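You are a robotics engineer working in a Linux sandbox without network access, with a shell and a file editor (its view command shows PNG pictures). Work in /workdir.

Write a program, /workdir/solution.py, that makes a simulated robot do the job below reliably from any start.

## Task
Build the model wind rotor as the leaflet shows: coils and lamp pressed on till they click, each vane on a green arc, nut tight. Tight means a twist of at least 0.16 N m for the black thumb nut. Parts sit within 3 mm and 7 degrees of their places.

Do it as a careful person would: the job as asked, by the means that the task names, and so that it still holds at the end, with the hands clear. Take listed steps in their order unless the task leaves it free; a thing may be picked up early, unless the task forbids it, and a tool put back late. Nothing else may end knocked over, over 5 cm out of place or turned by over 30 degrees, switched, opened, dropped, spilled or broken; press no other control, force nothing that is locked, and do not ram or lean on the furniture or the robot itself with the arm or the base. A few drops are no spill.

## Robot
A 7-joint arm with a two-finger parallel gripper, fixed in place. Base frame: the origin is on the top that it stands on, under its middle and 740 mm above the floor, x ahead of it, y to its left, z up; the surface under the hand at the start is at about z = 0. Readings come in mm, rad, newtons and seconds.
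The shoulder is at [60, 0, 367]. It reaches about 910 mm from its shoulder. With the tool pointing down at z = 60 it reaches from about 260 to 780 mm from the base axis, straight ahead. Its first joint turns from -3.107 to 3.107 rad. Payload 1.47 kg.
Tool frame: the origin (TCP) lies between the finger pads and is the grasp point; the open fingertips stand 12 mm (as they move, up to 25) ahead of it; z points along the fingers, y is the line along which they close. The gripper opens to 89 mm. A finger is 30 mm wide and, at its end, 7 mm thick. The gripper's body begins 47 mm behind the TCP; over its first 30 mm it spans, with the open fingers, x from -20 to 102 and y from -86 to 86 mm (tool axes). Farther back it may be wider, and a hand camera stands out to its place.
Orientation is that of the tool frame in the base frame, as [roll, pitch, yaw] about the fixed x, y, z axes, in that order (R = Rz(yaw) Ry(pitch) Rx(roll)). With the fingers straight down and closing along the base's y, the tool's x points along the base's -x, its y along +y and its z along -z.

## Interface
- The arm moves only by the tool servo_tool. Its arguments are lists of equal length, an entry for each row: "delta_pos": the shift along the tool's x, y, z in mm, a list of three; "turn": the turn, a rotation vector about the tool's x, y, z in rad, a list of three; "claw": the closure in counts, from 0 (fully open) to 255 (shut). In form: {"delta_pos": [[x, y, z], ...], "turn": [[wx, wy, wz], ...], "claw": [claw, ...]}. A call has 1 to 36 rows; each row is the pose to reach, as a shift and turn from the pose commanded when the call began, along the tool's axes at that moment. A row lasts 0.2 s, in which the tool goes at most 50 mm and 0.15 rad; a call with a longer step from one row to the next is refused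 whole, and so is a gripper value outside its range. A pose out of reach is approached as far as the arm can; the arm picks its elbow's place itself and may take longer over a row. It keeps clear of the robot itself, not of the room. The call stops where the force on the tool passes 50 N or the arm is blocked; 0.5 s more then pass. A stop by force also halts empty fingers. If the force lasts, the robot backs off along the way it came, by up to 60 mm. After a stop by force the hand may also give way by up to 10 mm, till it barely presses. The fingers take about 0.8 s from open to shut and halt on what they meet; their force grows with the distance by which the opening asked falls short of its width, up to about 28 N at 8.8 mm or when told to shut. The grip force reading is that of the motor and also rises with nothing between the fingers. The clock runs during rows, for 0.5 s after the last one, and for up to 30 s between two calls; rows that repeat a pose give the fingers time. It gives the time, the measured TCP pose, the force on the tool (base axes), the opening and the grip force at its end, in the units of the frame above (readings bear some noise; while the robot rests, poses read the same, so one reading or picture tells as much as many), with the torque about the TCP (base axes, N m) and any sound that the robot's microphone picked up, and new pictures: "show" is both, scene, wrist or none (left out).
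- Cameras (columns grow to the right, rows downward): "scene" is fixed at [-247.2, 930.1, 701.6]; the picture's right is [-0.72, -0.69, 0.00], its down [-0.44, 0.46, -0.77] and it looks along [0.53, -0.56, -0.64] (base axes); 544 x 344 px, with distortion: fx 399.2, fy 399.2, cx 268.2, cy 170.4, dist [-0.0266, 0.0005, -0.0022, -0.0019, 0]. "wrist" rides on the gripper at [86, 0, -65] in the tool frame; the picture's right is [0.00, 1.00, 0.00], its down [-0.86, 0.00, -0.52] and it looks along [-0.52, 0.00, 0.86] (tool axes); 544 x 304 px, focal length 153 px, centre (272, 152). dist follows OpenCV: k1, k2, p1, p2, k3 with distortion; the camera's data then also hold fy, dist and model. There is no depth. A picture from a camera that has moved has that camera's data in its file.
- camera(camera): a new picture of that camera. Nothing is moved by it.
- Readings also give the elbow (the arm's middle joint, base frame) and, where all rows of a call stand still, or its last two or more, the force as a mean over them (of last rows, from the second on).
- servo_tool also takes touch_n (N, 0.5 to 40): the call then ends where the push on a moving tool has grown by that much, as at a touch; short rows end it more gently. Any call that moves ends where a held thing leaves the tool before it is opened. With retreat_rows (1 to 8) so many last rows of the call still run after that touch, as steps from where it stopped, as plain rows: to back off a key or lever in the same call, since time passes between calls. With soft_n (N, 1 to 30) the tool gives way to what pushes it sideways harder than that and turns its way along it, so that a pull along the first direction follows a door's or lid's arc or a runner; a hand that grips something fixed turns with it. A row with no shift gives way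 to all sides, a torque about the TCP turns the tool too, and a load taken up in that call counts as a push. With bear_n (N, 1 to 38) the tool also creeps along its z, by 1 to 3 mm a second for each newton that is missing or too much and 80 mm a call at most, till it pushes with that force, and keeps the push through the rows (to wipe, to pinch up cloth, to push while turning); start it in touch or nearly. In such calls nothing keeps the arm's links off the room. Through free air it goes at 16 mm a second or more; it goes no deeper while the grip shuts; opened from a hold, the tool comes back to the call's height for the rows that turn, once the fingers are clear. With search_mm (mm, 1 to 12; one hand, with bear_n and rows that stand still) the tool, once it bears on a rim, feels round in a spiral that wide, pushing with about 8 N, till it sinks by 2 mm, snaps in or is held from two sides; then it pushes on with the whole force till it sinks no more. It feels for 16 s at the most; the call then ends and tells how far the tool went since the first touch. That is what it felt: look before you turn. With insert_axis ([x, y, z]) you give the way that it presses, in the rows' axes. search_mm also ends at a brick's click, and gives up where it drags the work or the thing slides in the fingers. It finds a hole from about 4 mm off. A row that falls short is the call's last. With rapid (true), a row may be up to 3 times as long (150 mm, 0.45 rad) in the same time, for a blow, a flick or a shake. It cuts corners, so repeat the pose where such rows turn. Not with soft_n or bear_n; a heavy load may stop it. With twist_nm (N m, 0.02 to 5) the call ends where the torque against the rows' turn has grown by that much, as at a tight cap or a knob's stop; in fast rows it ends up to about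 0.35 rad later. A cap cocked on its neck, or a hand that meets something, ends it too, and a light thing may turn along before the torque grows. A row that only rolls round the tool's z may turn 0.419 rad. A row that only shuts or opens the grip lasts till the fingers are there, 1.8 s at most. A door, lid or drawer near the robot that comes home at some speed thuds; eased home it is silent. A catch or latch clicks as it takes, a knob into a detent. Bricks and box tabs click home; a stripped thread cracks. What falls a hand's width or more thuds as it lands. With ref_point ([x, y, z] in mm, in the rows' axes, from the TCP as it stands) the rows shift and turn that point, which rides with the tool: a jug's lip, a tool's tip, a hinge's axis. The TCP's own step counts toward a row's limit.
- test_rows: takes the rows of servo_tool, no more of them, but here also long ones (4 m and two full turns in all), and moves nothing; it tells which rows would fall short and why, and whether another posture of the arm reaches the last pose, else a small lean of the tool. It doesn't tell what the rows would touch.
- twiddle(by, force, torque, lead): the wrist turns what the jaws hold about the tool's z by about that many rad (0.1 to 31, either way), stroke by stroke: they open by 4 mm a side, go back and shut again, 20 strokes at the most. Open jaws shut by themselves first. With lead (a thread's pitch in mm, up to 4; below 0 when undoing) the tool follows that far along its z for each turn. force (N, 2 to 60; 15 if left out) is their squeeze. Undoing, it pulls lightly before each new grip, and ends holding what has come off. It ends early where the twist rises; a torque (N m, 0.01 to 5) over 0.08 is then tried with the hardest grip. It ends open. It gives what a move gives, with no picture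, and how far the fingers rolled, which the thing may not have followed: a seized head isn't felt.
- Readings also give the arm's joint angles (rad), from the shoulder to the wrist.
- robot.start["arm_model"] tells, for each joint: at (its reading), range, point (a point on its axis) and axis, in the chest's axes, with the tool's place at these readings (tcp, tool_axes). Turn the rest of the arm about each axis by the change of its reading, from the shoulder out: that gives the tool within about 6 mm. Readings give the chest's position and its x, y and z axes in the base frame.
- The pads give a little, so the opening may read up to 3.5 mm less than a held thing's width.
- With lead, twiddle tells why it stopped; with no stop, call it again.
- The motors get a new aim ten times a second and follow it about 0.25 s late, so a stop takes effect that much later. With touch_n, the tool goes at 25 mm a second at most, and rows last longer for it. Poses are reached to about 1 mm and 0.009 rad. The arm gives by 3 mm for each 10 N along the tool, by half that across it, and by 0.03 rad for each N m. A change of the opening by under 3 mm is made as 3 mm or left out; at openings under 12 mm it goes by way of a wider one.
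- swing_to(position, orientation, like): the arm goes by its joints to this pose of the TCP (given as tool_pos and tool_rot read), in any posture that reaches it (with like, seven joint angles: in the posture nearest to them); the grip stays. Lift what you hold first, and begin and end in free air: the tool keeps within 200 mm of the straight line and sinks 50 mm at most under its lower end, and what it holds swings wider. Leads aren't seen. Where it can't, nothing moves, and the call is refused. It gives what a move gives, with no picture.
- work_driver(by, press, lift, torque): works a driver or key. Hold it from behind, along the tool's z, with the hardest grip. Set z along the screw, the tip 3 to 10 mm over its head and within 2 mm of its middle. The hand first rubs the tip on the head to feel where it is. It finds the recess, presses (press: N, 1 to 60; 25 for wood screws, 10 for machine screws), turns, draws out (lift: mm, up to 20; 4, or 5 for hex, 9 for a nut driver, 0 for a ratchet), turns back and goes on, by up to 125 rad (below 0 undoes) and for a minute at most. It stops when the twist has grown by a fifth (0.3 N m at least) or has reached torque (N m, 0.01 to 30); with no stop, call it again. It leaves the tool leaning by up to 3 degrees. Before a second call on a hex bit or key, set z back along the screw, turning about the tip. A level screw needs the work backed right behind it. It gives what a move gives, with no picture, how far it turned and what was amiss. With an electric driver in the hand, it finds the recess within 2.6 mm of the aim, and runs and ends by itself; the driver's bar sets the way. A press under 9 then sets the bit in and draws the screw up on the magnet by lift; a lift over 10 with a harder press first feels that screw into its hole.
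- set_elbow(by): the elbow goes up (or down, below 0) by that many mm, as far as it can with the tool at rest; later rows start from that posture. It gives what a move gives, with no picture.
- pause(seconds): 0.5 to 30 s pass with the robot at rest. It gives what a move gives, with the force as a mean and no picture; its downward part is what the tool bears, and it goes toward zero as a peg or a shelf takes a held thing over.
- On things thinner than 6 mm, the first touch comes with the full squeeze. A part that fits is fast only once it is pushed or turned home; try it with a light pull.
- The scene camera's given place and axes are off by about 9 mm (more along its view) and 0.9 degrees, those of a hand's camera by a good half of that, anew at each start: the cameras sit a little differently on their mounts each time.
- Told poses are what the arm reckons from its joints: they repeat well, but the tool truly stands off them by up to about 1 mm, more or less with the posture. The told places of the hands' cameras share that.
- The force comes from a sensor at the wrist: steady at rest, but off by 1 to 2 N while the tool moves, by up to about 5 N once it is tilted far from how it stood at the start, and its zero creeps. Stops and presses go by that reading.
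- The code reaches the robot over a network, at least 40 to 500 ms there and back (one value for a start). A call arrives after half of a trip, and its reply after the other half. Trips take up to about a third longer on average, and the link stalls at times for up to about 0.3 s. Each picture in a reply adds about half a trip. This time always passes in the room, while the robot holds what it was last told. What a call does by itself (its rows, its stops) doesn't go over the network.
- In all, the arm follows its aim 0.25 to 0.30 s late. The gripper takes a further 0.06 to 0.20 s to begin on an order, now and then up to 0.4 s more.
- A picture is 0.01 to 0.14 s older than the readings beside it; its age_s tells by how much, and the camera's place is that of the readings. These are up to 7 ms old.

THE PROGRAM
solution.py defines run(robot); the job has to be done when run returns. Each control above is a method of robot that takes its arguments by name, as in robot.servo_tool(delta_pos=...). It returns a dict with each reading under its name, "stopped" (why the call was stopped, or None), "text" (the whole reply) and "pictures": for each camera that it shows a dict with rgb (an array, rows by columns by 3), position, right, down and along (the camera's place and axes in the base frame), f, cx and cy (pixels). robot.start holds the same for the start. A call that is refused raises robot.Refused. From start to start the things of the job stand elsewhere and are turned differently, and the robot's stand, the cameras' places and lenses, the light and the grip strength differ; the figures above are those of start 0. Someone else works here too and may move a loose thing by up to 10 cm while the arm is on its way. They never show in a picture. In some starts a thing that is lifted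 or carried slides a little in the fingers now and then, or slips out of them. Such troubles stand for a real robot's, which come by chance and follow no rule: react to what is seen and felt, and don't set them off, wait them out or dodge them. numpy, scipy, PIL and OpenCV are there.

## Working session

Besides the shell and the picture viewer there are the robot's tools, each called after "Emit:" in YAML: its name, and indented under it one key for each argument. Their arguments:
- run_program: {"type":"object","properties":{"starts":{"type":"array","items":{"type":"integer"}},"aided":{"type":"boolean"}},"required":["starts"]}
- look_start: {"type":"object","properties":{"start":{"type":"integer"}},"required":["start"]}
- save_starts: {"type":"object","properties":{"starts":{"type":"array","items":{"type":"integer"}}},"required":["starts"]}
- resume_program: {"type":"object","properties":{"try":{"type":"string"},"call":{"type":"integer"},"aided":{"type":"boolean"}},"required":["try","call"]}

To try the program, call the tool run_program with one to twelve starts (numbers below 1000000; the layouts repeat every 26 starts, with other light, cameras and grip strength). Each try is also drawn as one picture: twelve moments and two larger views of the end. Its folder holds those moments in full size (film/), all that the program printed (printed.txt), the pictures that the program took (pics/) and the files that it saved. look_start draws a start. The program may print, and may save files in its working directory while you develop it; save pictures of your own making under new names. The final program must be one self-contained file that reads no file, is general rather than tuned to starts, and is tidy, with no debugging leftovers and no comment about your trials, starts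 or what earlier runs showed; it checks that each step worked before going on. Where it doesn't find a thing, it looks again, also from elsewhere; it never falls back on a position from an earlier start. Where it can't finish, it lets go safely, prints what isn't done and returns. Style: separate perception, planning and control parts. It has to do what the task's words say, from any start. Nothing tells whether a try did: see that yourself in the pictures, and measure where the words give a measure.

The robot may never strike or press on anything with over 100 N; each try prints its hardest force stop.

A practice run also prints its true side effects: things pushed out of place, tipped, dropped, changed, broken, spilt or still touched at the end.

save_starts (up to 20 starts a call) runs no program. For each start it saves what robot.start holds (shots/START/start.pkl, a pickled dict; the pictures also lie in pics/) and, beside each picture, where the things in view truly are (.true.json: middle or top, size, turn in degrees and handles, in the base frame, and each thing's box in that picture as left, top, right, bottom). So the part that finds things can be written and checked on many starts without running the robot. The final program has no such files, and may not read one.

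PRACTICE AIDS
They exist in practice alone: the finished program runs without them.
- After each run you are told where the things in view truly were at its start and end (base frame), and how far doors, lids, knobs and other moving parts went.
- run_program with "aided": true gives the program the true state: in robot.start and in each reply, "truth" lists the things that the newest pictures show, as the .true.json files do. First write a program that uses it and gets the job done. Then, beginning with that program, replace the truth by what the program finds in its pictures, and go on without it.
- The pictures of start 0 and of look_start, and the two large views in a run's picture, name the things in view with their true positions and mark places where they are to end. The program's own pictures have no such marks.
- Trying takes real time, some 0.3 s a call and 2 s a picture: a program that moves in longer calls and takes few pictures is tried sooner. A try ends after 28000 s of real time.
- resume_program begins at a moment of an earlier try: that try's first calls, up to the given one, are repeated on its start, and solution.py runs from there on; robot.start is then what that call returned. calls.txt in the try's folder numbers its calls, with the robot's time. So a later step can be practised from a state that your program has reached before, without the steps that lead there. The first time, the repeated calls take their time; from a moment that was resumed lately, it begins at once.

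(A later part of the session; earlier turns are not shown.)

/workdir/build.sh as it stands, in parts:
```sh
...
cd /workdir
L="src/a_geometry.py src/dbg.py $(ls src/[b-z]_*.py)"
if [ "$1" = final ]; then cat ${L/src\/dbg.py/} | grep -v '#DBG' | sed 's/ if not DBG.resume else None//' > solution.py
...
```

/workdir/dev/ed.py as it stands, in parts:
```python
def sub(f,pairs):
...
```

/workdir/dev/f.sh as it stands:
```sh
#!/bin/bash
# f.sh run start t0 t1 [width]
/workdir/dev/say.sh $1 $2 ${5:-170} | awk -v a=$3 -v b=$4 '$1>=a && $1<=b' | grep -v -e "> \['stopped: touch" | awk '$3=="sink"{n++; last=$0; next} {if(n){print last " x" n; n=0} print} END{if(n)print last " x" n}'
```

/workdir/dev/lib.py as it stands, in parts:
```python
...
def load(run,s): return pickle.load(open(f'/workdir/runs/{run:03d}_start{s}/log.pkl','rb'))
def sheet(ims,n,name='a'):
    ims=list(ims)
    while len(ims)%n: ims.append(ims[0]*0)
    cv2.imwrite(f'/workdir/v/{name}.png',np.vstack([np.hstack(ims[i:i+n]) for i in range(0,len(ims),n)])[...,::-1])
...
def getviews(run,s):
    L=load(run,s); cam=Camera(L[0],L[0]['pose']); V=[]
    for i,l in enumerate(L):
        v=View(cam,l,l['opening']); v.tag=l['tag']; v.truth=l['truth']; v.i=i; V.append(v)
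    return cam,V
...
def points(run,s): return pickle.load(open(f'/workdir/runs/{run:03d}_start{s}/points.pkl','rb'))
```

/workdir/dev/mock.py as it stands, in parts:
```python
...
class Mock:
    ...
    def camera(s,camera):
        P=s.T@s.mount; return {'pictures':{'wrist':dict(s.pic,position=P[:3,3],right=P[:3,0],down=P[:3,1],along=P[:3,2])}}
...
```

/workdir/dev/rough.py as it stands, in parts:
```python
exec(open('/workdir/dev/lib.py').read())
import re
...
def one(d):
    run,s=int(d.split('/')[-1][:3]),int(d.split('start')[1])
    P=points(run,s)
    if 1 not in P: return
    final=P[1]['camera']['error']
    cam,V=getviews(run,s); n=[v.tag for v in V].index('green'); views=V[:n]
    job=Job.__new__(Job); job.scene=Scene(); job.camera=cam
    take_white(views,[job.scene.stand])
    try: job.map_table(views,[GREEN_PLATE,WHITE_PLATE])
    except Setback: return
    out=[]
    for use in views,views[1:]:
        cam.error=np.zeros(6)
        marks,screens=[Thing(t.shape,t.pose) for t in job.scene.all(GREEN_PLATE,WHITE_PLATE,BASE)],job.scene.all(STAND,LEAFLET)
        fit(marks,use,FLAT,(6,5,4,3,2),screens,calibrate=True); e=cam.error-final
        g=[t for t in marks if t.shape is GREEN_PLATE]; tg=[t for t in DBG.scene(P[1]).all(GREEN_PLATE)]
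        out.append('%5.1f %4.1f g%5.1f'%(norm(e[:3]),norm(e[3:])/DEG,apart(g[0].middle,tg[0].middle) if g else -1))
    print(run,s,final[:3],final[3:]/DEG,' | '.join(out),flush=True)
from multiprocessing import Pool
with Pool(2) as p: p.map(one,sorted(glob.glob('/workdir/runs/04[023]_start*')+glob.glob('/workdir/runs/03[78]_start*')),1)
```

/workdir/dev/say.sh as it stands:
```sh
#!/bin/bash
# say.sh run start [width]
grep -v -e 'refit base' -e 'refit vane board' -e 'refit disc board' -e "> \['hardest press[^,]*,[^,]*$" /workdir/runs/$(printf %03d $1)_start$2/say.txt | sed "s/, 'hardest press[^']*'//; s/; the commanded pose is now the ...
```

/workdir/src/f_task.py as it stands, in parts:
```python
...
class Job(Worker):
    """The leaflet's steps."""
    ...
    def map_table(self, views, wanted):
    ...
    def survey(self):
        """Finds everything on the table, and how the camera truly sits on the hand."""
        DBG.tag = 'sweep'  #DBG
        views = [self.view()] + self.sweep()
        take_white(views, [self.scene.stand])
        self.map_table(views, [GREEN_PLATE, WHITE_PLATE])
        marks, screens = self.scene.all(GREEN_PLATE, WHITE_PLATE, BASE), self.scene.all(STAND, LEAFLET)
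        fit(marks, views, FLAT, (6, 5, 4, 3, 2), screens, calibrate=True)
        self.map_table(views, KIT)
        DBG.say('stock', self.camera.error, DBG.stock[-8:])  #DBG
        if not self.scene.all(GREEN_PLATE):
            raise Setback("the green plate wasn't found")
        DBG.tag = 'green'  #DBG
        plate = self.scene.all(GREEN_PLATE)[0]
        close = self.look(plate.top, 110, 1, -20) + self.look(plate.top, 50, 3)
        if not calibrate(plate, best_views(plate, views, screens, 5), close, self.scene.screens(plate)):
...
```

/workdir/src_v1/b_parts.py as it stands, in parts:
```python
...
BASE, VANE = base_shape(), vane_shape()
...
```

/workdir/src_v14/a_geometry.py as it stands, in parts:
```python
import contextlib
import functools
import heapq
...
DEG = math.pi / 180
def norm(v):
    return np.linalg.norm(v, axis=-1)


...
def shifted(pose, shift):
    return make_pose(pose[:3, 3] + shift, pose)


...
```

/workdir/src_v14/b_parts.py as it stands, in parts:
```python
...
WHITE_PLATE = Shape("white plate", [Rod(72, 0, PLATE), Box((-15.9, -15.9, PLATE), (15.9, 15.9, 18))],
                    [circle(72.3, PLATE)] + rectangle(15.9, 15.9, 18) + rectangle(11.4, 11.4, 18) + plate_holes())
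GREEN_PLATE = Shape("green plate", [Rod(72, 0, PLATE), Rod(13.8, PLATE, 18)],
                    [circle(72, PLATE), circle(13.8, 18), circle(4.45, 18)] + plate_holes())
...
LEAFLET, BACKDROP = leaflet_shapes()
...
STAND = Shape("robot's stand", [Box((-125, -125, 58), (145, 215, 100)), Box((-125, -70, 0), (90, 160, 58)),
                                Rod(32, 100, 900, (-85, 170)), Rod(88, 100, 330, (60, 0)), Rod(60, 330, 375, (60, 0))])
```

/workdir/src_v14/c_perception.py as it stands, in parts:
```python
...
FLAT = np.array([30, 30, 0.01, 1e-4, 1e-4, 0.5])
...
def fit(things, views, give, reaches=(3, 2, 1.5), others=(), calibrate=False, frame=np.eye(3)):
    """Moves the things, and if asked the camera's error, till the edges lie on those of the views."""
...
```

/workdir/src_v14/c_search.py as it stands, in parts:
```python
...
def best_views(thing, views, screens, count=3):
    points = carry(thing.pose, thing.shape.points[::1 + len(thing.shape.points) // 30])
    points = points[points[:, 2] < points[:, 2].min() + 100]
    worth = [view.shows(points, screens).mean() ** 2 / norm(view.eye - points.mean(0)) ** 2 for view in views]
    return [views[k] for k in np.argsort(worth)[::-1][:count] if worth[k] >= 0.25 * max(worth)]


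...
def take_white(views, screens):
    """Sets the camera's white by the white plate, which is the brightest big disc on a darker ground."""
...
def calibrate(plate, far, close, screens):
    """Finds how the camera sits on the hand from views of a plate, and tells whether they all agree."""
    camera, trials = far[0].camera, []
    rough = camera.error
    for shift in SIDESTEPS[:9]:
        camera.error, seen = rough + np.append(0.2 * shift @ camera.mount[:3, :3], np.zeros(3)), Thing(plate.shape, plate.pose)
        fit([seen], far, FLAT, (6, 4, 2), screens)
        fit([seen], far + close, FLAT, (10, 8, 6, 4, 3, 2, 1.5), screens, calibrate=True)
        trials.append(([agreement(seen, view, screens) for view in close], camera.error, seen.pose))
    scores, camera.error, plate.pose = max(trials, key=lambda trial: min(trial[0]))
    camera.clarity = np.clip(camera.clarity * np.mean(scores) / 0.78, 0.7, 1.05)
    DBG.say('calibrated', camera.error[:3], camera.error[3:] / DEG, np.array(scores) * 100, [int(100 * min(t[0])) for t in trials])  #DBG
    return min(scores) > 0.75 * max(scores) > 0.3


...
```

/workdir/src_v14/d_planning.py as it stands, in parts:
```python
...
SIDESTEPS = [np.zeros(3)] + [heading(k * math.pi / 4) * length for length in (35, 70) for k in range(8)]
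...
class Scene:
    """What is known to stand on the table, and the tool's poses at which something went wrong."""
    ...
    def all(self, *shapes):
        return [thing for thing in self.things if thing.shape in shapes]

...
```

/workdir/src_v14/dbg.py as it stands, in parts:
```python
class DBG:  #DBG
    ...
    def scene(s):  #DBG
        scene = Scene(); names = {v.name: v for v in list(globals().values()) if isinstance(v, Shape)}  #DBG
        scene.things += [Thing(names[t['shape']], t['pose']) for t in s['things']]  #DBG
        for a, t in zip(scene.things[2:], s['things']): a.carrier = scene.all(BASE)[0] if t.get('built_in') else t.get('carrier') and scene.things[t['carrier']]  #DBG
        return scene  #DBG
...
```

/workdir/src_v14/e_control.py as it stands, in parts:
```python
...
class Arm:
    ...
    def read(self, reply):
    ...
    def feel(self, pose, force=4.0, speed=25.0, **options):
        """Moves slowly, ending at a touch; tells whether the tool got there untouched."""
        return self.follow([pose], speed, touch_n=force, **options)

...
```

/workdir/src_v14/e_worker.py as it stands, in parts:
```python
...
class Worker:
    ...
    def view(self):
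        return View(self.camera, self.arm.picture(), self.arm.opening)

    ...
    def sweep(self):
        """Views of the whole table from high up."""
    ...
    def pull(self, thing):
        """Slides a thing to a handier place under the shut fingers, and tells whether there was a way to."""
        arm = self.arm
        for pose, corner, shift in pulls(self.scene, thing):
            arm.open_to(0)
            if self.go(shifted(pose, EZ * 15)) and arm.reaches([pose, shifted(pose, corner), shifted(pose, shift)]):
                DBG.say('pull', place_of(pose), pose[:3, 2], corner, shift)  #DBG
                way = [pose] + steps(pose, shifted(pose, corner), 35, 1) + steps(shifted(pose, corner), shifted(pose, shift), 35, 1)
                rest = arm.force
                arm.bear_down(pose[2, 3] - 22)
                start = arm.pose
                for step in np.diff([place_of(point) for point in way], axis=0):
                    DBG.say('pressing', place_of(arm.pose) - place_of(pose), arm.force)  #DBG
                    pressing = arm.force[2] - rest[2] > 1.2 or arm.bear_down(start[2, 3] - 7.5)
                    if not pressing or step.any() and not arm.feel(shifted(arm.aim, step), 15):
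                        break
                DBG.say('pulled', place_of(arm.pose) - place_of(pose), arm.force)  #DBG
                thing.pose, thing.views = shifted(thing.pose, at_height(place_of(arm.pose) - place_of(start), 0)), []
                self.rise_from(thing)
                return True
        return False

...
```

```bash
cd /workdir && cat > dev/rough2.py <<'E'
exec(open('/workdir/dev/lib.py').read())
np.set_printoptions(linewidth=200,suppress=True,precision=1)
def one(d):
    run,s=int(d.split('/')[-1][:3]),int(d.split('start')[1])
    P=points(run,s)
    if 1 not in P: return
    final=P[1]['camera']['error']
    cam,V=getviews(run,s); n=[v.tag for v in V].index('green'); views=V[:n]; close=V[n:n+4]
    job=Job.__new__(Job); job.scene=Scene(); job.camera=cam
    take_white(views,[job.scene.stand])
    try: job.map_table(views,[GREEN_PLATE,WHITE_PLATE])
    except Setback: return
    marks,screens=job.scene.all(GREEN_PLATE,WHITE_PLATE,BASE),job.scene.all(STAND,LEAFLET)
    fit(marks,views[1:],FLAT,(6,5,4,3,2),screens,calibrate=True)
    job.map_table(views,[GREEN_PLATE,WHITE_PLATE]); plate=job.scene.all(GREEN_PLATE)[0]; DBG.lines.clear()
    ok=calibrate(plate,best_views(plate,views,screens,5),close,job.scene.screens(plate)); e=cam.error-final
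    print(run,s,ok,'%5.1f %4.1f'%(norm(e[:3]),norm(e[3:])/DEG),DBG.lines[-1].split('] [',2)[-1],flush=True)
from multiprocessing import Pool
with Pool(2) as p: p.map(one,sorted(glob.glob('/workdir/runs/04[023]_start*')+glob.glob('/workdir/runs/03[78]_start*')),1)
E
OMP_NUM_THREADS=1 timeout 570 python3 dev/rough2.py
```

```text
37 150 True   0.0  0.0 74.6 77.4 71.8 70.1] [70, 17, 20, 19, 19, 17, 16, 20, 17]
37 149 True   0.0  0.0 77.6 73.8 73.8 77.9] [73, 16, 17, 16, 73, 73, 18, 15, 16]
37 152 True   0.0  0.0 83.1 80.6 79.2 78. ] [77, 77, 78, 77, 14, 11, 11, 19, 77]
37 151 True   0.0  0.0 85.8 81.4 80.4 76.8] [76, 20, 21, 22, 19, 76, 76, 21, 20]
37 153 True   0.1  0.0 81.6 78.7 78.5 73.8] [73, 73, 21, 31, 72, 73, 73, 73, 73]
37 154 True   0.0  0.0 78. 76.4 78.7 81.8] [76, 12, 14, 14, 76, 76, 76, 16, 12]
37 157 True   0.0  0.0 82.4 80.6 73.5 73.5] [73, 21, 19, 21, 23, 73, 73, 21, 20]
37 158 True   0.0  0.0 71.6 78. 75.3 73.3] [71, 16, 16, 16, 71, 71, 71, 16, 17]
38 159 True   0.0  0.0 82.1 83.7 79.4 77.8] [77, 77, 19, 17, 18, 14, 77, 77, 77]
38 160 True   0.1  0.1 81.2 79.2 81.8 84.1] [79, 79, 79, 79, 79, 13, 13, 17, 79]
38 161 True   0.0  0.0 76.1 80.9 77.6 76.9] [76, 17, 16, 14, 76, 76, 75, 14, 16]
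38 162 True   0.0  0.0 83.4 78.6 85.4 82.7] [78, 19, 20, 22, 78, 78, 78, 22, 22]
38 163 True   0.0  0.0 74.7 80. 74.7 72.9] [72, 21, 19, 18, 17, 72, 72, 72, 21]
38 165 True   0.0  0.0 71.9 79.3 75.4 73.8] [71, 18, 17, 18, 71, 71, 71, 18, 17]
38 175 True   0.0  0.0 61.3 71.3 70.6 75.7] [61, 16, 14, 16, 61, 61, 28, 14, 14]
38 177 True   0.0  0.0 75.2 79.1 81.4 82.4] [75, 75, 75, 75, 75, 20, 75, 75, 75]
40 208 True   0.0  0.0 85.2 81.1 83.3 79.5] [79, 17, 17, 22, 79, 79, 79, 17, 20]
40 209 True   0.0  0.0 68.3 77.2 71.4 70.1] [68, 13, 13, 12, 13, 68, 68, 12, 14]
40 211 True   0.0  0.0 82.7 80.8 76.8 74.5] [74, 74, 73, 19, 17, 13, 12, 17, 74]
40 213 True   0.0  0.0 74.1 84.5 78. 75.9] [73, 73, 15, 15, 11, 12, 74, 73, 74]
40 215 True   0.4  0.1 75.7 79.6 76.3 74.6] [74, 16, 14, 17, 13, 74, 74, 16, 17]
40 216 True   0.0  0.0 58.9 72.7 78.4 78. ] [58, 58, 58, 58, 14, 11, 10, 58, 58]
40 218 True   0.0  0.0 82.5 79.2 81.8 78.4] [78, 78, 78, 75, 25, 78, 78, 18, 21]
40 222 True   0.0  0.0 65.4 77.7 74.8 65.4] [65, 64, 65, 17, 13, 12, 12, 15, 65]
42 167 True   0.0  0.0 62.9 74.8 67. 66.9] [62, 15, 12, 13, 13, 62, 62, 62, 15]
42 166 True   0.0  0.0 67.4 75. 75.9 72.7] [67, 67, 67, 67, 67, 67, 67, 67, 67]
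42 169 True   0.0  0.0 73. 79. 80.5 75.5] [72, 17, 18, 17, 72, 72, 72, 16, 17]
42 168 True   0.0  0.0 82.4 80.9 80.2 77.2] [77, 76, 20, 77, 77, 77, 77, 77, 77]
42 171 True   0.0  0.0 61.8 72. 75.4 70.6] [61, 61, 23, 61, 61, 61, 61, 43, 15]
42 170 True   0.0  0.0 78.1 79.3 79.6 75.6] [75, 75, 75, 75, 70, 72, 18, 75, 75]
42 173 True   0.0  0.0 82.4 82.5 81. 77.6] [77, 19, 14, 21, 77, 77, 77, 76, 20]
42 172 True   0.0  0.0 71.2 79.2 72.4 73.3] [70, 15, 15, 15, 70, 70, 71, 70, 70]
43 174 True   0.0  0.0 57.3 73. 66.1 66.5] [57, 12, 13, 12, 57, 57, 57, 12, 13]
43 176 True   0.0  0.0 82.1 80.3 77. 77.3] [76, 76, 14, 14, 15, 76, 15, 14, 76]
43 178 True   0.8  0.2 77.1 81.2 77.2 77. ] [76, 13, 17, 16, 18, 77, 76, 15, 18]
43 179 True   0.0  0.0 75.9 77.3 70.3 67.1] [67, 18, 17, 16, 14, 17, 66, 67, 19]
43 181 True   0.3  0.2 78.6 79.1 76.1 67.8] [67, 18, 15, 12, 11, 9, 8, 16, 16]
43 180 True   0.0  0.0 79.2 80.1 76.7 74.4] [74, 21, 19, 18, 74, 74, 74, 21, 20]
43 183 True   0.0  0.0 69.9 76.4 68.8 68.9] [68, 22, 18, 16, 20, 68, 68, 22, 21]
43 184 True   0.1  0.0 84.7 74. 77.1 72.1] [71, 72, 30, 26, 68, 72, 72, 72, 72]
```

```bash
cd /workdir; cat > /tmp/e.py <<'E'
exec(open('/workdir/dev/ed.py').read())
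sub('f_task.py',[('''        views = [self.view()] + self.sweep()
        take_white''','''        first, sweep = self.view(), self.sweep()
        views = [first] + sweep
        take_white'''),('fit(marks, views, FLAT, (6, 5, 4, 3, 2), screens, calibrate=True)','fit(marks, sweep, FLAT, (6, 5, 4, 3, 2), screens, calibrate=True)')])
sub('a_geometry.py',[('import contextlib\n','''"""Builds the model wind rotor from its kit, in the order of the leaflet.

Perception fits the edges of the parts' models to pictures of the hand camera. Planning chooses grips, stopovers and
routes in a model of the scene. Control moves the arm and seats each part by feel. The job at the end of the file
checks every step, and looks and tries again after a setback.
"""
import contextlib
''')])
E
python3 /tmp/e.py; ./build.sh; python3 - <<'E'
import cv2,pickle,numpy as np
L=pickle.load(open('/workdir/runs/043_start181/log.pkl','rb'))
im=np.hstack([cv2.resize(cv2.rotate(np.asarray(L[k]['rgb']).astype('u1'),cv2.ROTATE_90_COUNTERCLOCKWISE if k==5 else cv2.ROTATE_180) ,None,fx=1.6,fy=1.6,interpolation=cv2.INTER_CUBIC)[:486] for k in (5,4)])
cv2.imwrite('/workdir/v/a.png',im[...,::-1])
E
ls v | head -40
```

```text
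25:Stand (same in base frame at all starts): x -125..145, y -125..215, z 60..100; pole (-85,170) r32. Shelf: underside z~650, front edge 80 in front of leaflet foot.
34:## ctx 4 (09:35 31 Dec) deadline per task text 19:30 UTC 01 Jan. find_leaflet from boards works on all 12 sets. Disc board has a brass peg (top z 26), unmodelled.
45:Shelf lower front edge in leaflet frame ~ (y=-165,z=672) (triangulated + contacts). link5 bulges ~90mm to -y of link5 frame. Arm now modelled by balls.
2709 solution.py
a.png
b.png
c.png
d.png
m0.png
m1.png
m2.png
```

Emit:
run_program:
  starts: [185,186,187,188,189,190,191,201]
  aided: false

```text
start 185: the program ran to its end; ended at 2031 s after 1174 calls; force stops 1, the hardest at 57 N; side effects: none; picture: runs/044_start185/film.png
truly, at the start (base frame, mm): rotor base middle [350.0, 31.0, 92.0], turned -85.0 degrees; brass bearing middle [265.0, 435.0, 17.0], turned -90.0 degrees; black magnet disc middle [312.0, -366.0, 20.0], turned -88.0 degrees; white rotor plate middle [232.0, -246.0, 15.0], turned -88.0 degrees; green rotor plate middle [384.0, -240.0, 15.0], turned -88.0 degrees; spacer tube middle [440.0, -335.0, 41.0], turned -180.0 degrees; red collar middle [281.0, 378.0, 11.0], turned 83.0 degrees; rotor vane middle [472.0, 406.0, 13.0], turned 179.0 degrees; rotor vane middle [244.0, 246.0, 18.0], turned 64.0 degrees; rotor vane middle [335.0, 478.0, 20.0], turned -171.0 degrees; rotor vane middle [349.0, 288.0, 24.0], turned -79.0 degrees; copper coil middle [50.0, 407.0, 9.0], turned -156.0 degrees; copper coil middle [184.0, 351.0, 15.0], turned 180.0 degrees; copper coil middle [181.0, 238.0, 15.0], turned -34.0 degrees; copper coil middle [31.0, 228.0, 9.0], turned 132.0 degrees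; yellow signal lamp middle [243.0, 179.0, 10.0], turned 17.0 degrees
truly, at the end (base frame, mm): rotor base middle [299.0, 45.0, 92.0], turned -85.0 degrees; white rotor plate middle [299.0, 46.0, 60.0], turned 21.0 degrees; green rotor plate middle [299.0, 45.0, 151.0], turned -70.0 degrees; red collar middle [299.0, 45.0, 165.0], turned 91.0 degrees; rotor vane middle [257.0, 25.0, 100.0], turned -160.0 degrees; rotor vane middle [279.0, 87.0, 100.0], turned 110.0 degrees; rotor vane middle [341.0, 67.0, 100.0], turned -161.0 degrees; yellow signal lamp middle [251.0, -39.0, 39.0], turned -50.0 degrees; black thumb nut middle [299.0, 45.0, 178.0], turned 20.0 degrees; leaflet middle [585.0, 40.0, 133.0], turned -90.0 degrees; vane board middle [315.0, 345.0, 7.0], turned -90.0 degrees
Setback: the views of the green plate don't agree
Setback: the base isn't where it was
The rotor is built.

start 186: the program ran to its end; ended at 1738 s after 1075 calls; force stops 0; side effects: none; picture: runs/044_start186/film.png
truly, at the start (base frame, mm): rotor base middle [272.0, -219.0, 92.0], turned -49.0 degrees; brass bearing middle [530.0, 155.0, 17.0], turned -135.0 degrees; black magnet disc middle [1.0, -422.0, 20.0], turned -130.0 degrees; white rotor plate middle [21.0, -279.0, 15.0], turned -130.0 degrees; green rotor plate middle [138.0, -377.0, 15.0], turned -130.0 degrees; spacer tube middle [45.0, -498.0, 41.0], turned -103.0 degrees; red collar middle [488.0, 113.0, 11.0], turned -135.0 degrees; rotor vane middle [651.0, 150.0, 15.0], turned 88.0 degrees; rotor vane middle [421.0, -69.0, 18.0], turned 105.0 degrees; rotor vane middle [673.0, 77.0, 13.0], turned -145.0 degrees; rotor vane middle [580.0, -47.0, 18.0], turned -154.0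 degrees; copper coil middle [366.0, 279.0, 9.0], turned 153.0 degrees; copper coil middle [499.0, 194.0, 15.0], turned 138.0 degrees; copper coil middle [377.0, 168.0, 9.0], turned 113.0 degrees; copper coil middle [332.0, 73.0, 15.0], turned -90.0 degrees; yellow signal lamp middle [312.0, -2.0, 10.0], turned 78.0 degrees
truly, at the end (base frame, mm): rotor base middle [271.0, -218.0, 92.0], turned -50.0 degrees; white rotor plate middle [270.0, -218.0, 60.0], turned -54.0 degrees; green rotor plate middle [271.0, -218.0, 151.0], turned -144.0 degrees; spacer tube middle [271.0, -218.0, 106.0], turned -69.0 degrees; red collar middle [271.0, -218.0, 165.0], turned 138.0 degrees; rotor vane middle [237.0, -249.0, 100.0], turned 36.0 degrees; rotor vane middle [240.0, -184.0, 100.0], turned 126.0 degrees; rotor vane middle [302.0, -252.0, 100.0], turned -54.0 degrees; yellow signal lamp middle [281.0, -315.0, 39.0], turned 142.0 degrees; black thumb nut middle [271.0, -218.0, 178.0], turned -24.0 degrees; leaflet middle [477.0, -350.0, 133.0], turned -135.0 degrees; disc board middle [44.0, -370.0, 13.0], turned -130.0 degrees
Setback: there is no way to the vane's place
The rotor is built.

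start 187: the program ran to its end; ended at 1964 s after 1167 calls; force stops 0; side effects: none; picture: runs/044_start187/film.png
truly, at the start (base frame, mm): rotor base middle [299.0, 40.0, 92.0], turned 94.0 degrees; brass bearing middle [215.0, 435.0, 17.0], turned -90.0 degrees; black magnet disc middle [234.0, -343.0, 20.0], turned -93.0 degrees; white rotor plate middle [166.0, -216.0, 15.0], turned -93.0 degrees; green rotor plate middle [318.0, -225.0, 15.0], turned -93.0 degrees; spacer tube middle [378.0, -327.0, 41.0], turned -79.0 degrees; red collar middle [213.0, 375.0, 11.0], turned -91.0 degrees; rotor vane middle [255.0, 358.0, 16.0], turned 19.0 degrees; rotor vane middle [386.0, 346.0, 18.0], turned -93.0 degrees; rotor vane middle [235.0, 486.0, 19.0], turned -159.0 degrees; rotor vane middle [406.0, 253.0, 19.0], turned -53.0 degrees; copper coil middle [79.0, 371.0, 9.0], turned -132.0 degrees; copper coil middle [150.0, 356.0, 15.0], turned 158.0 degrees; copper coil middle [148.0, 300.0, 15.0], turned 78.0 degrees; copper coil middle [10.0, 247.0, 9.0], turned 146.0 degrees; yellow signal lamp middle [258.0, 234.0, 16.0], turned -20.0 degrees
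truly, at the end (base frame, mm): rotor base middle [299.0, 40.0, 92.0], turned 94.0 degrees; white rotor plate middle [297.0, 40.0, 60.0], turned 48.0 degrees; green rotor plate middle [298.0, 40.0, 151.0], turned -133.0 degrees; red collar middle [299.0, 40.0, 165.0], turned -131.0 degrees; rotor vane middle [270.0, 3.0, 100.0], turned 47.0 degrees; rotor vane middle [260.0, 68.0, 100.0], turned -42.0 degrees; rotor vane middle [325.0, 77.0, 100.0], turned -133.0 degrees; yellow signal lamp middle [348.0, 124.0, 39.0], turned 100.0 degrees; black thumb nut middle [299.0, 40.0, 178.0], turned 67.0 degrees; leaflet middle [523.0, -36.0, 133.0], turned -89.0 degrees; vane board middle [264.0, 346.0, 7.0], turned -90.0 degrees
Setback: a part slipped out of the fingers
Setback: a part slipped out of the fingers
The rotor is built.

start 188: the program ran to its end; ended at 1587 s after 1127 calls; force stops 0; side effects: none; picture: runs/044_start188/film.png
truly, at the start (base frame, mm): rotor base middle [401.0, -28.0, 92.0], turned -18.0 degrees; brass bearing middle [672.0, 297.0, 17.0], turned -135.0 degrees; black magnet disc middle [152.0, -285.0, 20.0], turned -129.0 degrees; white rotor plate middle [172.0, -142.0, 15.0], turned -129.0 degrees; green rotor plate middle [289.0, -239.0, 15.0], turned -129.0 degrees; spacer tube middle [226.0, -368.0, 41.0], turned -129.0 degrees; red collar middle [629.0, 254.0, 11.0], turned -135.0 degrees; rotor vane middle [717.0, 55.0, 13.0], turned -33.0 degrees; rotor vane middle [571.0, 214.0, 16.0], turned -17.0 degrees; rotor vane middle [835.0, 187.0, 19.0], turned -114.0 degrees; rotor vane middle [663.0, 168.0, 16.0], turned -131.0 degrees; copper coil middle [480.0, 402.0, 9.0], turned 33.0 degrees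; copper coil middle [517.0, 348.0, 9.0], turned 147.0 degrees; copper coil middle [477.0, 302.0, 9.0], turned 6.0 degrees; copper coil middle [494.0, 235.0, 15.0], turned 147.0 degrees; yellow signal lamp middle [598.0, 164.0, 17.0], turned -85.0 degrees
truly, at the end (base frame, mm): rotor base middle [401.0, -28.0, 92.0], turned -18.0 degrees; white rotor plate middle [401.0, -28.0, 60.0], turned -94.0 degrees; green rotor plate middle [401.0, -28.0, 151.0], turned -94.0 degrees; red collar middle [401.0, -27.0, 165.0], turned 142.0 degrees; rotor vane middle [355.0, -30.0, 100.0], turned 176.0 degrees; rotor vane middle [399.0, 18.0, 100.0], turned 87.0 degrees; rotor vane middle [447.0, -27.0, 100.0], turned -4.0 degrees; rotor vane middle [402.0, -75.0, 100.0], turned -94.0 degrees; yellow signal lamp middle [460.0, -105.0, 39.0], turned 17.0 degrees; black thumb nut middle [401.0, -28.0, 178.0], turned -174.0 degrees; leaflet middle [618.0, -209.0, 133.0], turned -135.0 degrees; disc board middle [196.0, -233.0, 13.0], turned -129.0 degrees
Setback: the fingers missed the coil
Setback: a part was not where it had been
Setback: there is no way to the white plate's place
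The rotor is built.

start 189: the program ran to its end; ended at 1657 s after 1067 calls; force stops 0; side effects: none; picture: runs/044_start189/film.png
truly, at the start (base frame, mm): rotor base middle [300.0, 86.0, 92.0], turned -109.0 degrees; brass bearing middle [265.0, 485.0, 17.0], turned -90.0 degrees; black magnet disc middle [273.0, -286.0, 20.0], turned -96.0 degrees; white rotor plate middle [212.0, -155.0, 15.0], turned -96.0 degrees; green rotor plate middle [363.0, -172.0, 15.0], turned -96.0 degrees; spacer tube middle [396.0, -353.0, 41.0], turned 158.0 degrees; red collar middle [265.0, 425.0, 11.0], turned -90.0 degrees; rotor vane middle [318.0, 508.0, 18.0], turned -58.0 degrees; rotor vane middle [411.0, 268.0, 13.0], turned 85.0 degrees; rotor vane middle [472.0, 533.0, 15.0], turned 53.0 degrees; rotor vane middle [274.0, 244.0, 15.0], turned -124.0 degrees; copper coil middle [209.0, 496.0, 15.0], turned 144.0 degrees; copper coil middle [121.0, 535.0, 9.0], turned 148.0 degrees; copper coil middle [200.0, 365.0, 15.0], turned 90.0 degrees; copper coil middle [67.0, 365.0, 9.0], turned -69.0 degrees; yellow signal lamp middle [441.0, 105.0, 10.0], turned 43.0 degrees
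truly, at the end (base frame, mm): rotor base middle [300.0, 86.0, 92.0], turned -109.0 degrees; white rotor plate middle [299.0, 87.0, 60.0], turned -65.0 degrees; green rotor plate middle [299.0, 87.0, 151.0], turned -65.0 degrees; red collar middle [300.0, 87.0, 165.0], turned -153.0 degrees; rotor vane middle [339.0, 111.0, 100.0], turned 25.0 degrees; rotor vane middle [276.0, 127.0, 100.0], turned 115.0 degrees; rotor vane middle [259.0, 63.0, 100.0], turned 25.0 degrees; yellow signal lamp middle [222.0, 28.0, 39.0], turned -10.0 degrees; black thumb nut middle [300.0, 86.0, 178.0], turned -6.0 degrees; leaflet middle [585.0, 90.0, 133.0], turned -90.0 degrees; vane board middle [315.0, 395.0, 7.0], turned -90.0 degrees
The rotor is built.

start 190: the program ran to its end; ended at 1655 s after 1159 calls; force stops 0; side effects: none; picture: runs/044_start190/film.png
truly, at the start (base frame, mm): rotor base middle [261.0, -327.0, 92.0], turned 54.0 degrees; brass bearing middle [704.0, -280.0, 17.0], turned -145.0 degrees; black magnet disc middle [-112.0, -297.0, 20.0], turned -178.0 degrees; white rotor plate middle [8.0, -216.0, 15.0], turned -178.0 degrees; green rotor plate middle [14.0, -368.0, 15.0], turned -178.0 degrees; spacer tube middle [-153.0, -424.0, 41.0], turned 44.0 degrees; red collar middle [625.0, -265.0, 11.0], turned -180.0 degrees; rotor vane middle [742.0, -376.0, 18.0], turned 98.0 degrees; rotor vane middle [428.0, -430.0, 16.0], turned 89.0 degrees; rotor vane middle [714.0, -490.0, 15.0], turned 76.0 degrees; rotor vane middle [480.0, -432.0, 28.0], turned -23.0 degrees; copper coil middle [605.0, -69.0, 9.0], turned -26.0 degrees; copper coil middle [708.0, -196.0, 15.0], turned 108.0 degrees; copper coil middle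 [530.0, -84.0, 9.0], turned -65.0 degrees; copper coil middle [478.0, -88.0, 9.0], turned -154.0 degrees; yellow signal lamp middle [479.0, -249.0, 16.0], turned 159.0 degrees
truly, at the end (base frame, mm): rotor base middle [261.0, -326.0, 92.0], turned 55.0 degrees; white rotor plate middle [260.0, -325.0, 60.0], turned -155.0 degrees; green rotor plate middle [260.0, -326.0, 151.0], turned -155.0 degrees; red collar middle [261.0, -326.0, 165.0], turned 160.0 degrees; rotor vane middle [300.0, -301.0, 100.0], turned -155.0 degrees; rotor vane middle [236.0, -286.0, 100.0], turned -64.0 degrees; rotor vane middle [284.0, -365.0, 100.0], turned -65.0 degrees; yellow signal lamp middle [351.0, -292.0, 39.0], turned 159.0 degrees; black thumb nut middle [261.0, -326.0, 178.0], turned 0.0 degrees; vane board middle [600.0, -318.0, 7.0], turned 180.0 degrees
Setback: the coil is no longer where it was
Setback: a part slipped out of the fingers
Setback: a part slipped out of the fingers
Setback: a part slipped out of the fingers
The rotor is built.

start 191: the program ran to its end; ended at 1729 s after 1094 calls; force stops 0; side effects: none; picture: runs/044_start191/film.png
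truly, at the start (base frame, mm): rotor base middle [346.0, 57.0, 92.0], turned 48.0 degrees; brass bearing middle [265.0, 485.0, 17.0], turned -90.0 degrees; black magnet disc middle [284.0, -313.0, 20.0], turned -86.0 degrees; white rotor plate middle [199.0, -195.0, 15.0], turned -86.0 degrees; green rotor plate middle [351.0, -185.0, 15.0], turned -86.0 degrees; spacer tube middle [409.0, -321.0, 41.0], turned 45.0 degrees; red collar middle [265.0, 425.0, 11.0], turned -90.0 degrees; rotor vane middle [462.0, 524.0, 15.0], turned 71.0 degrees; rotor vane middle [316.0, 381.0, 16.0], turned -64.0 degrees; rotor vane middle [359.0, 514.0, 18.0], turned 67.0 degrees; rotor vane middle [343.0, 275.0, 18.0], turned 106.0 degrees; copper coil middle [125.0, 414.0, 9.0], turned 73.0 degrees; copper coil middle [118.0, 518.0, 9.0], turned -179.0 degrees; copper coil middle [67.0, 305.0, 9.0], turned 11.0 degrees; copper coil middle [180.0, 372.0, 15.0], turned -83.0 degrees; yellow signal lamp middle [238.0, 232.0, 10.0], turned 34.0 degrees
truly, at the end (base frame, mm): rotor base middle [346.0, 57.0, 92.0], turned 48.0 degrees; white rotor plate middle [347.0, 58.0, 60.0], turned -1.0 degrees; green rotor plate middle [347.0, 57.0, 151.0], turned -91.0 degrees; spacer tube middle [347.0, 57.0, 106.0], turned 107.0 degrees; red collar middle [346.0, 57.0, 165.0], turned -164.0 degrees; rotor vane middle [301.0, 53.0, 100.0], turned 179.0 degrees; rotor vane middle [343.0, 103.0, 100.0], turned 89.0 degrees; rotor vane middle [350.0, 11.0, 100.0], turned 88.0 degrees; rotor vane middle [393.0, 61.0, 100.0], turned 178.0 degrees; copper coil middle [309.0, 55.0, 31.0], turned 67.0 degrees; copper coil middle [344.0, 94.0, 31.0], turned 174.0 degrees; yellow signal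 lamp middle [440.0, 80.0, 39.0], turned 74.0 degrees; black thumb nut middle [346.0, 57.0, 178.0], turned -84.0 degrees; leaflet middle [592.0, 85.0, 133.0], turned -90.0 degrees; disc board middle [279.0, -245.0, 13.0], turned -86.0 degrees
Setback: a part slipped out of the fingers
Setback: a part slipped out of the fingers
The rotor is built.

start 201: the program ran to its end; ended at 1707 s after 1056 calls; force stops 0; side effects: none; picture: runs/044_start201/film.png
truly, at the start (base frame, mm): rotor base middle [308.0, -171.0, 92.0], turned -39.0 degrees; brass bearing middle [530.0, 155.0, 17.0], turned -135.0 degrees; black magnet disc middle [-1.0, -410.0, 20.0], turned -142.0 degrees; white rotor plate middle [50.0, -275.0, 15.0], turned -142.0 degrees; green rotor plate middle [143.0, -396.0, 15.0], turned -142.0 degrees; spacer tube middle [50.0, -540.0, 41.0], turned -121.0 degrees; red collar middle [488.0, 113.0, 11.0], turned -135.0 degrees; rotor vane middle [658.0, 97.0, 19.0], turned 74.0 degrees; rotor vane middle [537.0, -58.0, 24.0], turned 154.0 degrees; rotor vane middle [691.0, -2.0, 15.0], turned 105.0 degrees; rotor vane middle [417.0, 9.0, 18.0], turned -16.0 degrees; copper coil middle [484.0, 201.0, 15.0], turned 45.0 degrees; copper coil middle [373.0, 223.0, 9.0], turned 4.0 degrees; copper coil middle [383.0, 119.0, 15.0], turned 105.0 degrees; copper coil middle [303.0, 196.0, 9.0], turned -8.0 degrees; yellow signal lamp middle [340.0, -18.0, 10.0], turned 8.0 degrees
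truly, at the end (base frame, mm): rotor base middle [309.0, -171.0, 92.0], turned -39.0 degrees; white rotor plate middle [309.0, -170.0, 60.0], turned -132.0 degrees; green rotor plate middle [309.0, -171.0, 151.0], turned -132.0 degrees; spacer tube middle [309.0, -171.0, 106.0], turned -20.0 degrees; red collar middle [309.0, -171.0, 165.0], turned 163.0 degrees; rotor vane middle [282.0, -207.0, 100.0], turned 48.0 degrees; rotor vane middle [346.0, -198.0, 100.0], turned 138.0 degrees; rotor vane middle [272.0, -143.0, 100.0], turned -42.0 degrees; rotor vane middle [337.0, -133.0, 100.0], turned -132.0 degrees; copper coil middle [305.0, -134.0, 31.0], turned 58.0 degrees; copper coil middle [345.0, -167.0, 31.0], turned -14.0 degrees; yellow signal lamp middle [336.0, -264.0, 39.0], turned -148.0 degrees; black thumb nut middle [309.0, -171.0, 178.0], turned -132.0 degrees; leaflet middle [477.0, -350.0, 133.0], turned -135.0 degrees; disc board middle [53.0, -369.0, 13.0], turned -142.0 degrees
The rotor is built.
```

```bash
cd /workdir; dev/f.sh 44 185 0 330 260; grep -n -i "stopped" runs/044_start185/say.txt | grep -v "touch" | cut -c1-300 | head; cat > /tmp/a.py <<'E'
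exec(open('/workdir/dev/lib.py').read())
cam,V=getviews(44,185)
sheet([cv2.resize(v.rgb.clip(0,255).astype('u1'),None,fx=.6,fy=.6) for v in V[:20]],4)
E
python3 /tmp/a.py
```

```text
0 #-1 ===== -1 survey
27 #10 stock [11.7 -4.8 18.4 0 -0 -0 ] [('whi', [72, 13, 6]), ('mag', [46, 5, 5]), ('van', [74, 61, 59, 58]), ('lam', [61]), ('lam', [60, 2, 0, 0, 0, 0, 0, 0]), ('coi', [57, 55, 51, 44, 37, 9, 6, 5, 5, 4, 3, 2]), ('col', [64, 0, 0]), ('spa', [35, 19, 17, 15, 9
76 #14 calibrated [2.3 2.1 20.3] [0.6 0.1 -0.4] [77.9 77.2 23.1 24.9] [19, 15, 17, 15, 17, 21, 23, 21, 19]
76 #14 SETBACK the views of the green plate don't agree
86 #16 track disc board 0.23 0.92 [-6.2 -8.7 -0 ] 
86 #16 round green plate 2 0.73 [3.9 3 0 ] 
117 #27 stock [2.7 0.8 18.5 0 -0 0 ] [('whi', [89, 16, 12]), ('mag', [67, 8, 7]), ('van', [119, 116, 109, 55]), ('lam', [88, 11]), ('lam', [100, 6, 4, 3, 0, 0, 0, 0]), ('coi', [97, 88, 83, 67, 47, 14, 14, 12, 5, 5, 3, 2]), ('col', [103, 5, 2, 0, 0]), ('spa', [
166 #31 calibrated [3.3 4.1 21.8] [0.4 -0.1 -0 ] [116.1 100.5 101.8 107.1] [99, 27, 26, 26, 99, 100, 99, 23, 23]
203 #34 base [350.1 31.3 0 ] -85.16 0.88 
212 #36 inspect spacer tube -> spacer tube 0.65 [441.1 -335.1 41.5] [-0.4 0.1 0 ] level 
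212 #36 ===== 0 clear
212 #36 ===== 1 lamp
231 #38 inspect lamp -> lamp 0.66 [242.8 180.5 10.3] [-0.2 0.4 -0.4]  
240 #39 pre 0.77  [0.3 0.4 0 2.5 0.8 1 -2.6] cost 2.18 1.03
248 #39 touched 0 [-0.4 -0.2 -0.5] [0.5 0.1 0.6] [0.0, 0.04, 0.03]
251 #39 gripped 18.6 [-0.4 0.8 0 ] [0.3 0.2 0 ]
267 #40 load [13, 60, 0, 0] [0 -0 -4] [-0 0 0] 
267 #40 SETBACK the base isn't where it was
278 #42 track disc board 0.51 0.75 [5.1 -0.8 0 ] 
291 #44 track base 0.15 0.88 [-51.2 13.8 0 ] 
308 #47 load [19, 43, 0, 0] [-4.2 -0 -4.2] [-0 0 -0] 
319 #48 load [62, 62, 0, 0] [-0 -0 0] [-0 -0 -0] 
324 #48 sink 4.5 False [-0.2 -0.1 10.7] [0.1 0 0.6] x1
330 #48 > ['went: [-1.5, 3.4, -10.3]' SANK]
330 #48 search [-2.3 3.7 0.9] [-0.3 0.5 1.4]
85:702.3 #70 > ['stopped in row 5: the force on the tool passed its limit at 57 N (the readings are from after the stop); the commanded pose is now the measured one']
286:2026.1 #165 > ['fingers rolled: 7.383', 'strokes: 5', 'stopped: the twist at the wrist rose to the torque asked for']
```

View /workdir/v/a.png

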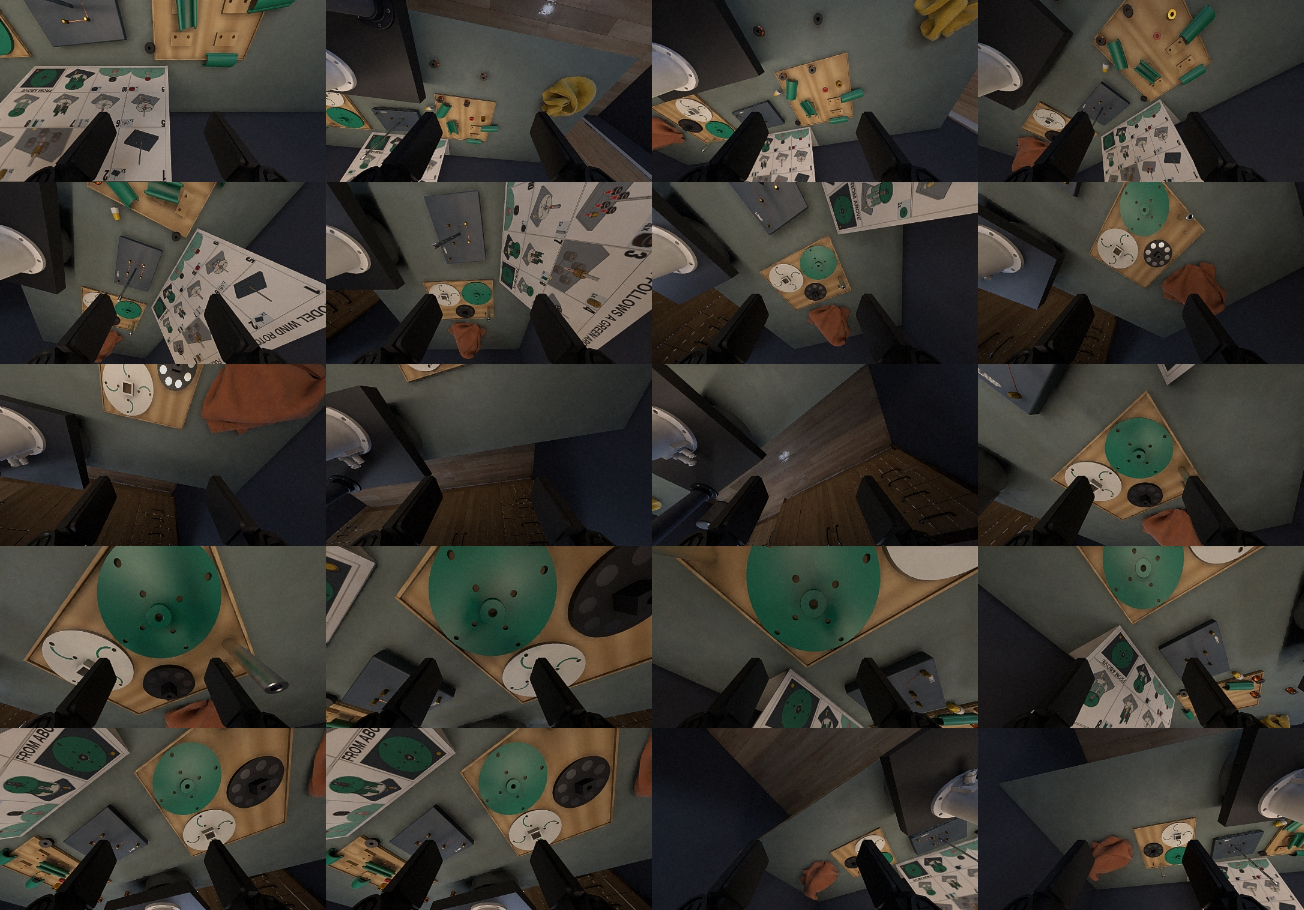

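```bash
cd /workdir && sed -n 70,95p runs/044_start185/say.txt | cut -c1-230; awk '$2>690 && $2<706' runs/044_start185/calls.txt | tr '\n' ';'
```

```text
600.2 #65 gripped 23.9 [-0.1 -0.2 0.4] [ 0. -0.4 0.2]
609.9 #66 load [74, 74, 0, 0] [ 0. -0. 0.] [ 0. -0. 0.] 
609.9 #66 refit base 0.66 0.85 [ 0. 0.3 -0. ] -0.05 
616.5 #66 sink 4.5 False [ 0.1 -0. 5.2] [-0.1 0.1 -0.3]
630.5 #68 refit base 0.8 0.88 [-0.2 -0.4 -0. ] 0.06 
630.5 #68 refit base 0.88 0.88 [-0. -0. -0.] 0.0 
655.8 #68 > ['heard: snap']
655.8 #68 press [ 0.1 0.1 -1.6] [-2.9 0.1 26.1] -0.94 6.8
657.4 #68 unloaded [-0.9 -0.4 -0.4] [ 0. -0.1 -0.1] 6.8
659.7 #68 ===== 5 coil
674.7 #70 inspect coil -> coil 0.82 [ 30.7 227.8 9. ] [-0.4 -0.6 0. ] level 
683.6 #70 row 1, 2 (row 1: the arm would meet the robot's body; short by 18.0 mm and 0.0 rad; another posture of the arm reaches the last pose) [1.7 0.3 0. 2.5 0.1 0.9 0. ]
696.5 #70 pull [ 30.7 242.8 42.8] [-0. 0. -1.] [-0. 0. 0.] [-2.6 49.9 0. ]
700.6 #70 pressing [-0.1 0.4 -0.3] [-0.4 -0.3 5.2]
700.6 #70 pressing [-0.1 0.4 -0.3] [-0.4 -0.3 5.2]
702.3 #70 > ['stopped in row 5: the force on the tool passed its limit at 57 N (the readings are from after the stop); the commanded pose is now the measured one']
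702.3 #70 pulled [ 0.3 13. -0.1] [ 0. -0.4 0.1]
711.2 #72 inspect coil -> coil 0.8 [ 30.4 236.6 9. ] [-0.8 -3.8 -0. ] level 
724.2 #73 pre 0.69  [1.6 0.3 0.1 2.5 0. 0.9 0.1] cost 0.2 0.2
733.4 #73 gripped 25.8 [ 0.4 -0.1 -0.4] [ 0.1 -0.4 0.1]
752.7 #74 load [72, 72, 0, 0] [ 0. -0. -0.] [ 0. -0. 0.] 
752.7 #74 refit base 0.75 0.77 [-0.1 -0. 0. ] 0.01 
757.1 #74 sink 4.5 True [-0.4 0.3 4.2] [ 0.3 -0.5 -0.5]
778.0 #76 refit base 0.85 0.85 [ 0. 0.2 -0. ] -0.07 
778.0 #76 refit base 0.85 0.85 [ 0. 0.2 -0. ] -0.07 
798.4 #76 > ['heard: snap']
413 690.9 s swing_to;414 691.3 s test_rows;415 692.5 s servo_tool;416 696.5 s servo_tool;417 696.9 s test_rows;418 699.6 s servo_tool;419 700.6 s servo_tool;420 702.3 s servo_tool;421 703.8 s servo_tool;422 705.4 s servo_tool;
```

```bash
cd /workdir && cat > /tmp/e.py <<'E'
exec(open('/workdir/dev/ed.py').read())
sub('c_search.py',[('''    for shift in SIDESTEPS[:9]:
        camera.error''','''    for shift in SIDESTEPS:
        camera.error''')])
sub('e_worker.py',[('not arm.feel(shifted(arm.aim, step), 15):','not arm.feel(shifted(arm.aim, step), 15, 14):')])
E
python3 /tmp/e.py; sed -i "s#sorted(glob.glob.*,1)#sorted(glob.glob('/workdir/runs/044_start*')+glob.glob('/workdir/runs/043_start18*')),1)#" dev/rough2.py; time OMP_NUM_THREADS=1 timeout 570 python3 dev/rough2.py
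```

```text
43 181 True   0.3  0.2 78.6 79.1 76.1 67.8] [67, 18, 15, 12, 11, 9, 8, 16, 16, 10, 11, 9, 8, 6, 11, 10, 10]
43 180 True   0.0  0.0 79.2 80.1 76.7 74.4] [74, 21, 19, 18, 74, 74, 74, 21, 20, 18, 17, 15, 16, 16, 14, 16, 17]
43 183 True   0.0  0.0 69.9 76.4 68.8 68.9] [68, 22, 18, 16, 20, 68, 68, 22, 21, 17, 15, 17, 15, 15, 17, 17, 17]
43 184 True   0.1  0.0 84.7 74. 77.1 72.1] [71, 72, 30, 26, 68, 72, 72, 72, 72, 14, 13, 10, 12, 7, 9, 69, 13]
44 185 True   0.4  0.2 83. 78.3 71.7 68. ] [18, 16, 17, 14, 16, 20, 22, 20, 19, 14, 13, 12, 15, 19, 68, 18, 17]
44 186 True   0.0  0.0 59.3 71.3 68.2 64.8] [59, 19, 21, 17, 19, 59, 15, 18, 18, 16, 16, 18, 15, 14, 13, 16, 16]
44 187 True   0.0  0.0 80.9 83.5 76.4 77.8] [76, 15, 17, 17, 76, 76, 76, 21, 18, 13, 11, 14, 14, 76, 11, 13, 12]
44 188 True   0.0  0.0 75.5 78.3 82.7 78.3] [75, 14, 75, 75, 75, 75, 12, 10, 17, 12, 10, 12, 9, 8, 9, 8, 12]
44 189 True   0.0  0.0 72.9 80. 75.7 73.9] [72, 17, 20, 19, 72, 72, 72, 46, 24, 18, 15, 17, 21, 16, 72, 17, 19]
44 190 True   0.0  0.0 80.9 77.9 84. 80.5] [77, 77, 77, 77, 18, 16, 16, 17, 77, 15, 14, 16, 11, 13, 12, 10, 16]
44 201 True   0.0  0.0 78.1 81.3 82.5 78.4] [78, 78, 77, 45, 14, 14, 14, 78, 78, 17, 18, 16, 15, 11, 12, 17, 18]
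44 191 True   0.1  0.0 65.2 75.5 70.8 67.3] [64, 21, 16, 64, 64, 64, 64, 64, 64, 13, 13, 12, 20, 26, 65, 10, 12]
real	2m20.552s
user	4m32.738s
sys	0m4.234s
```

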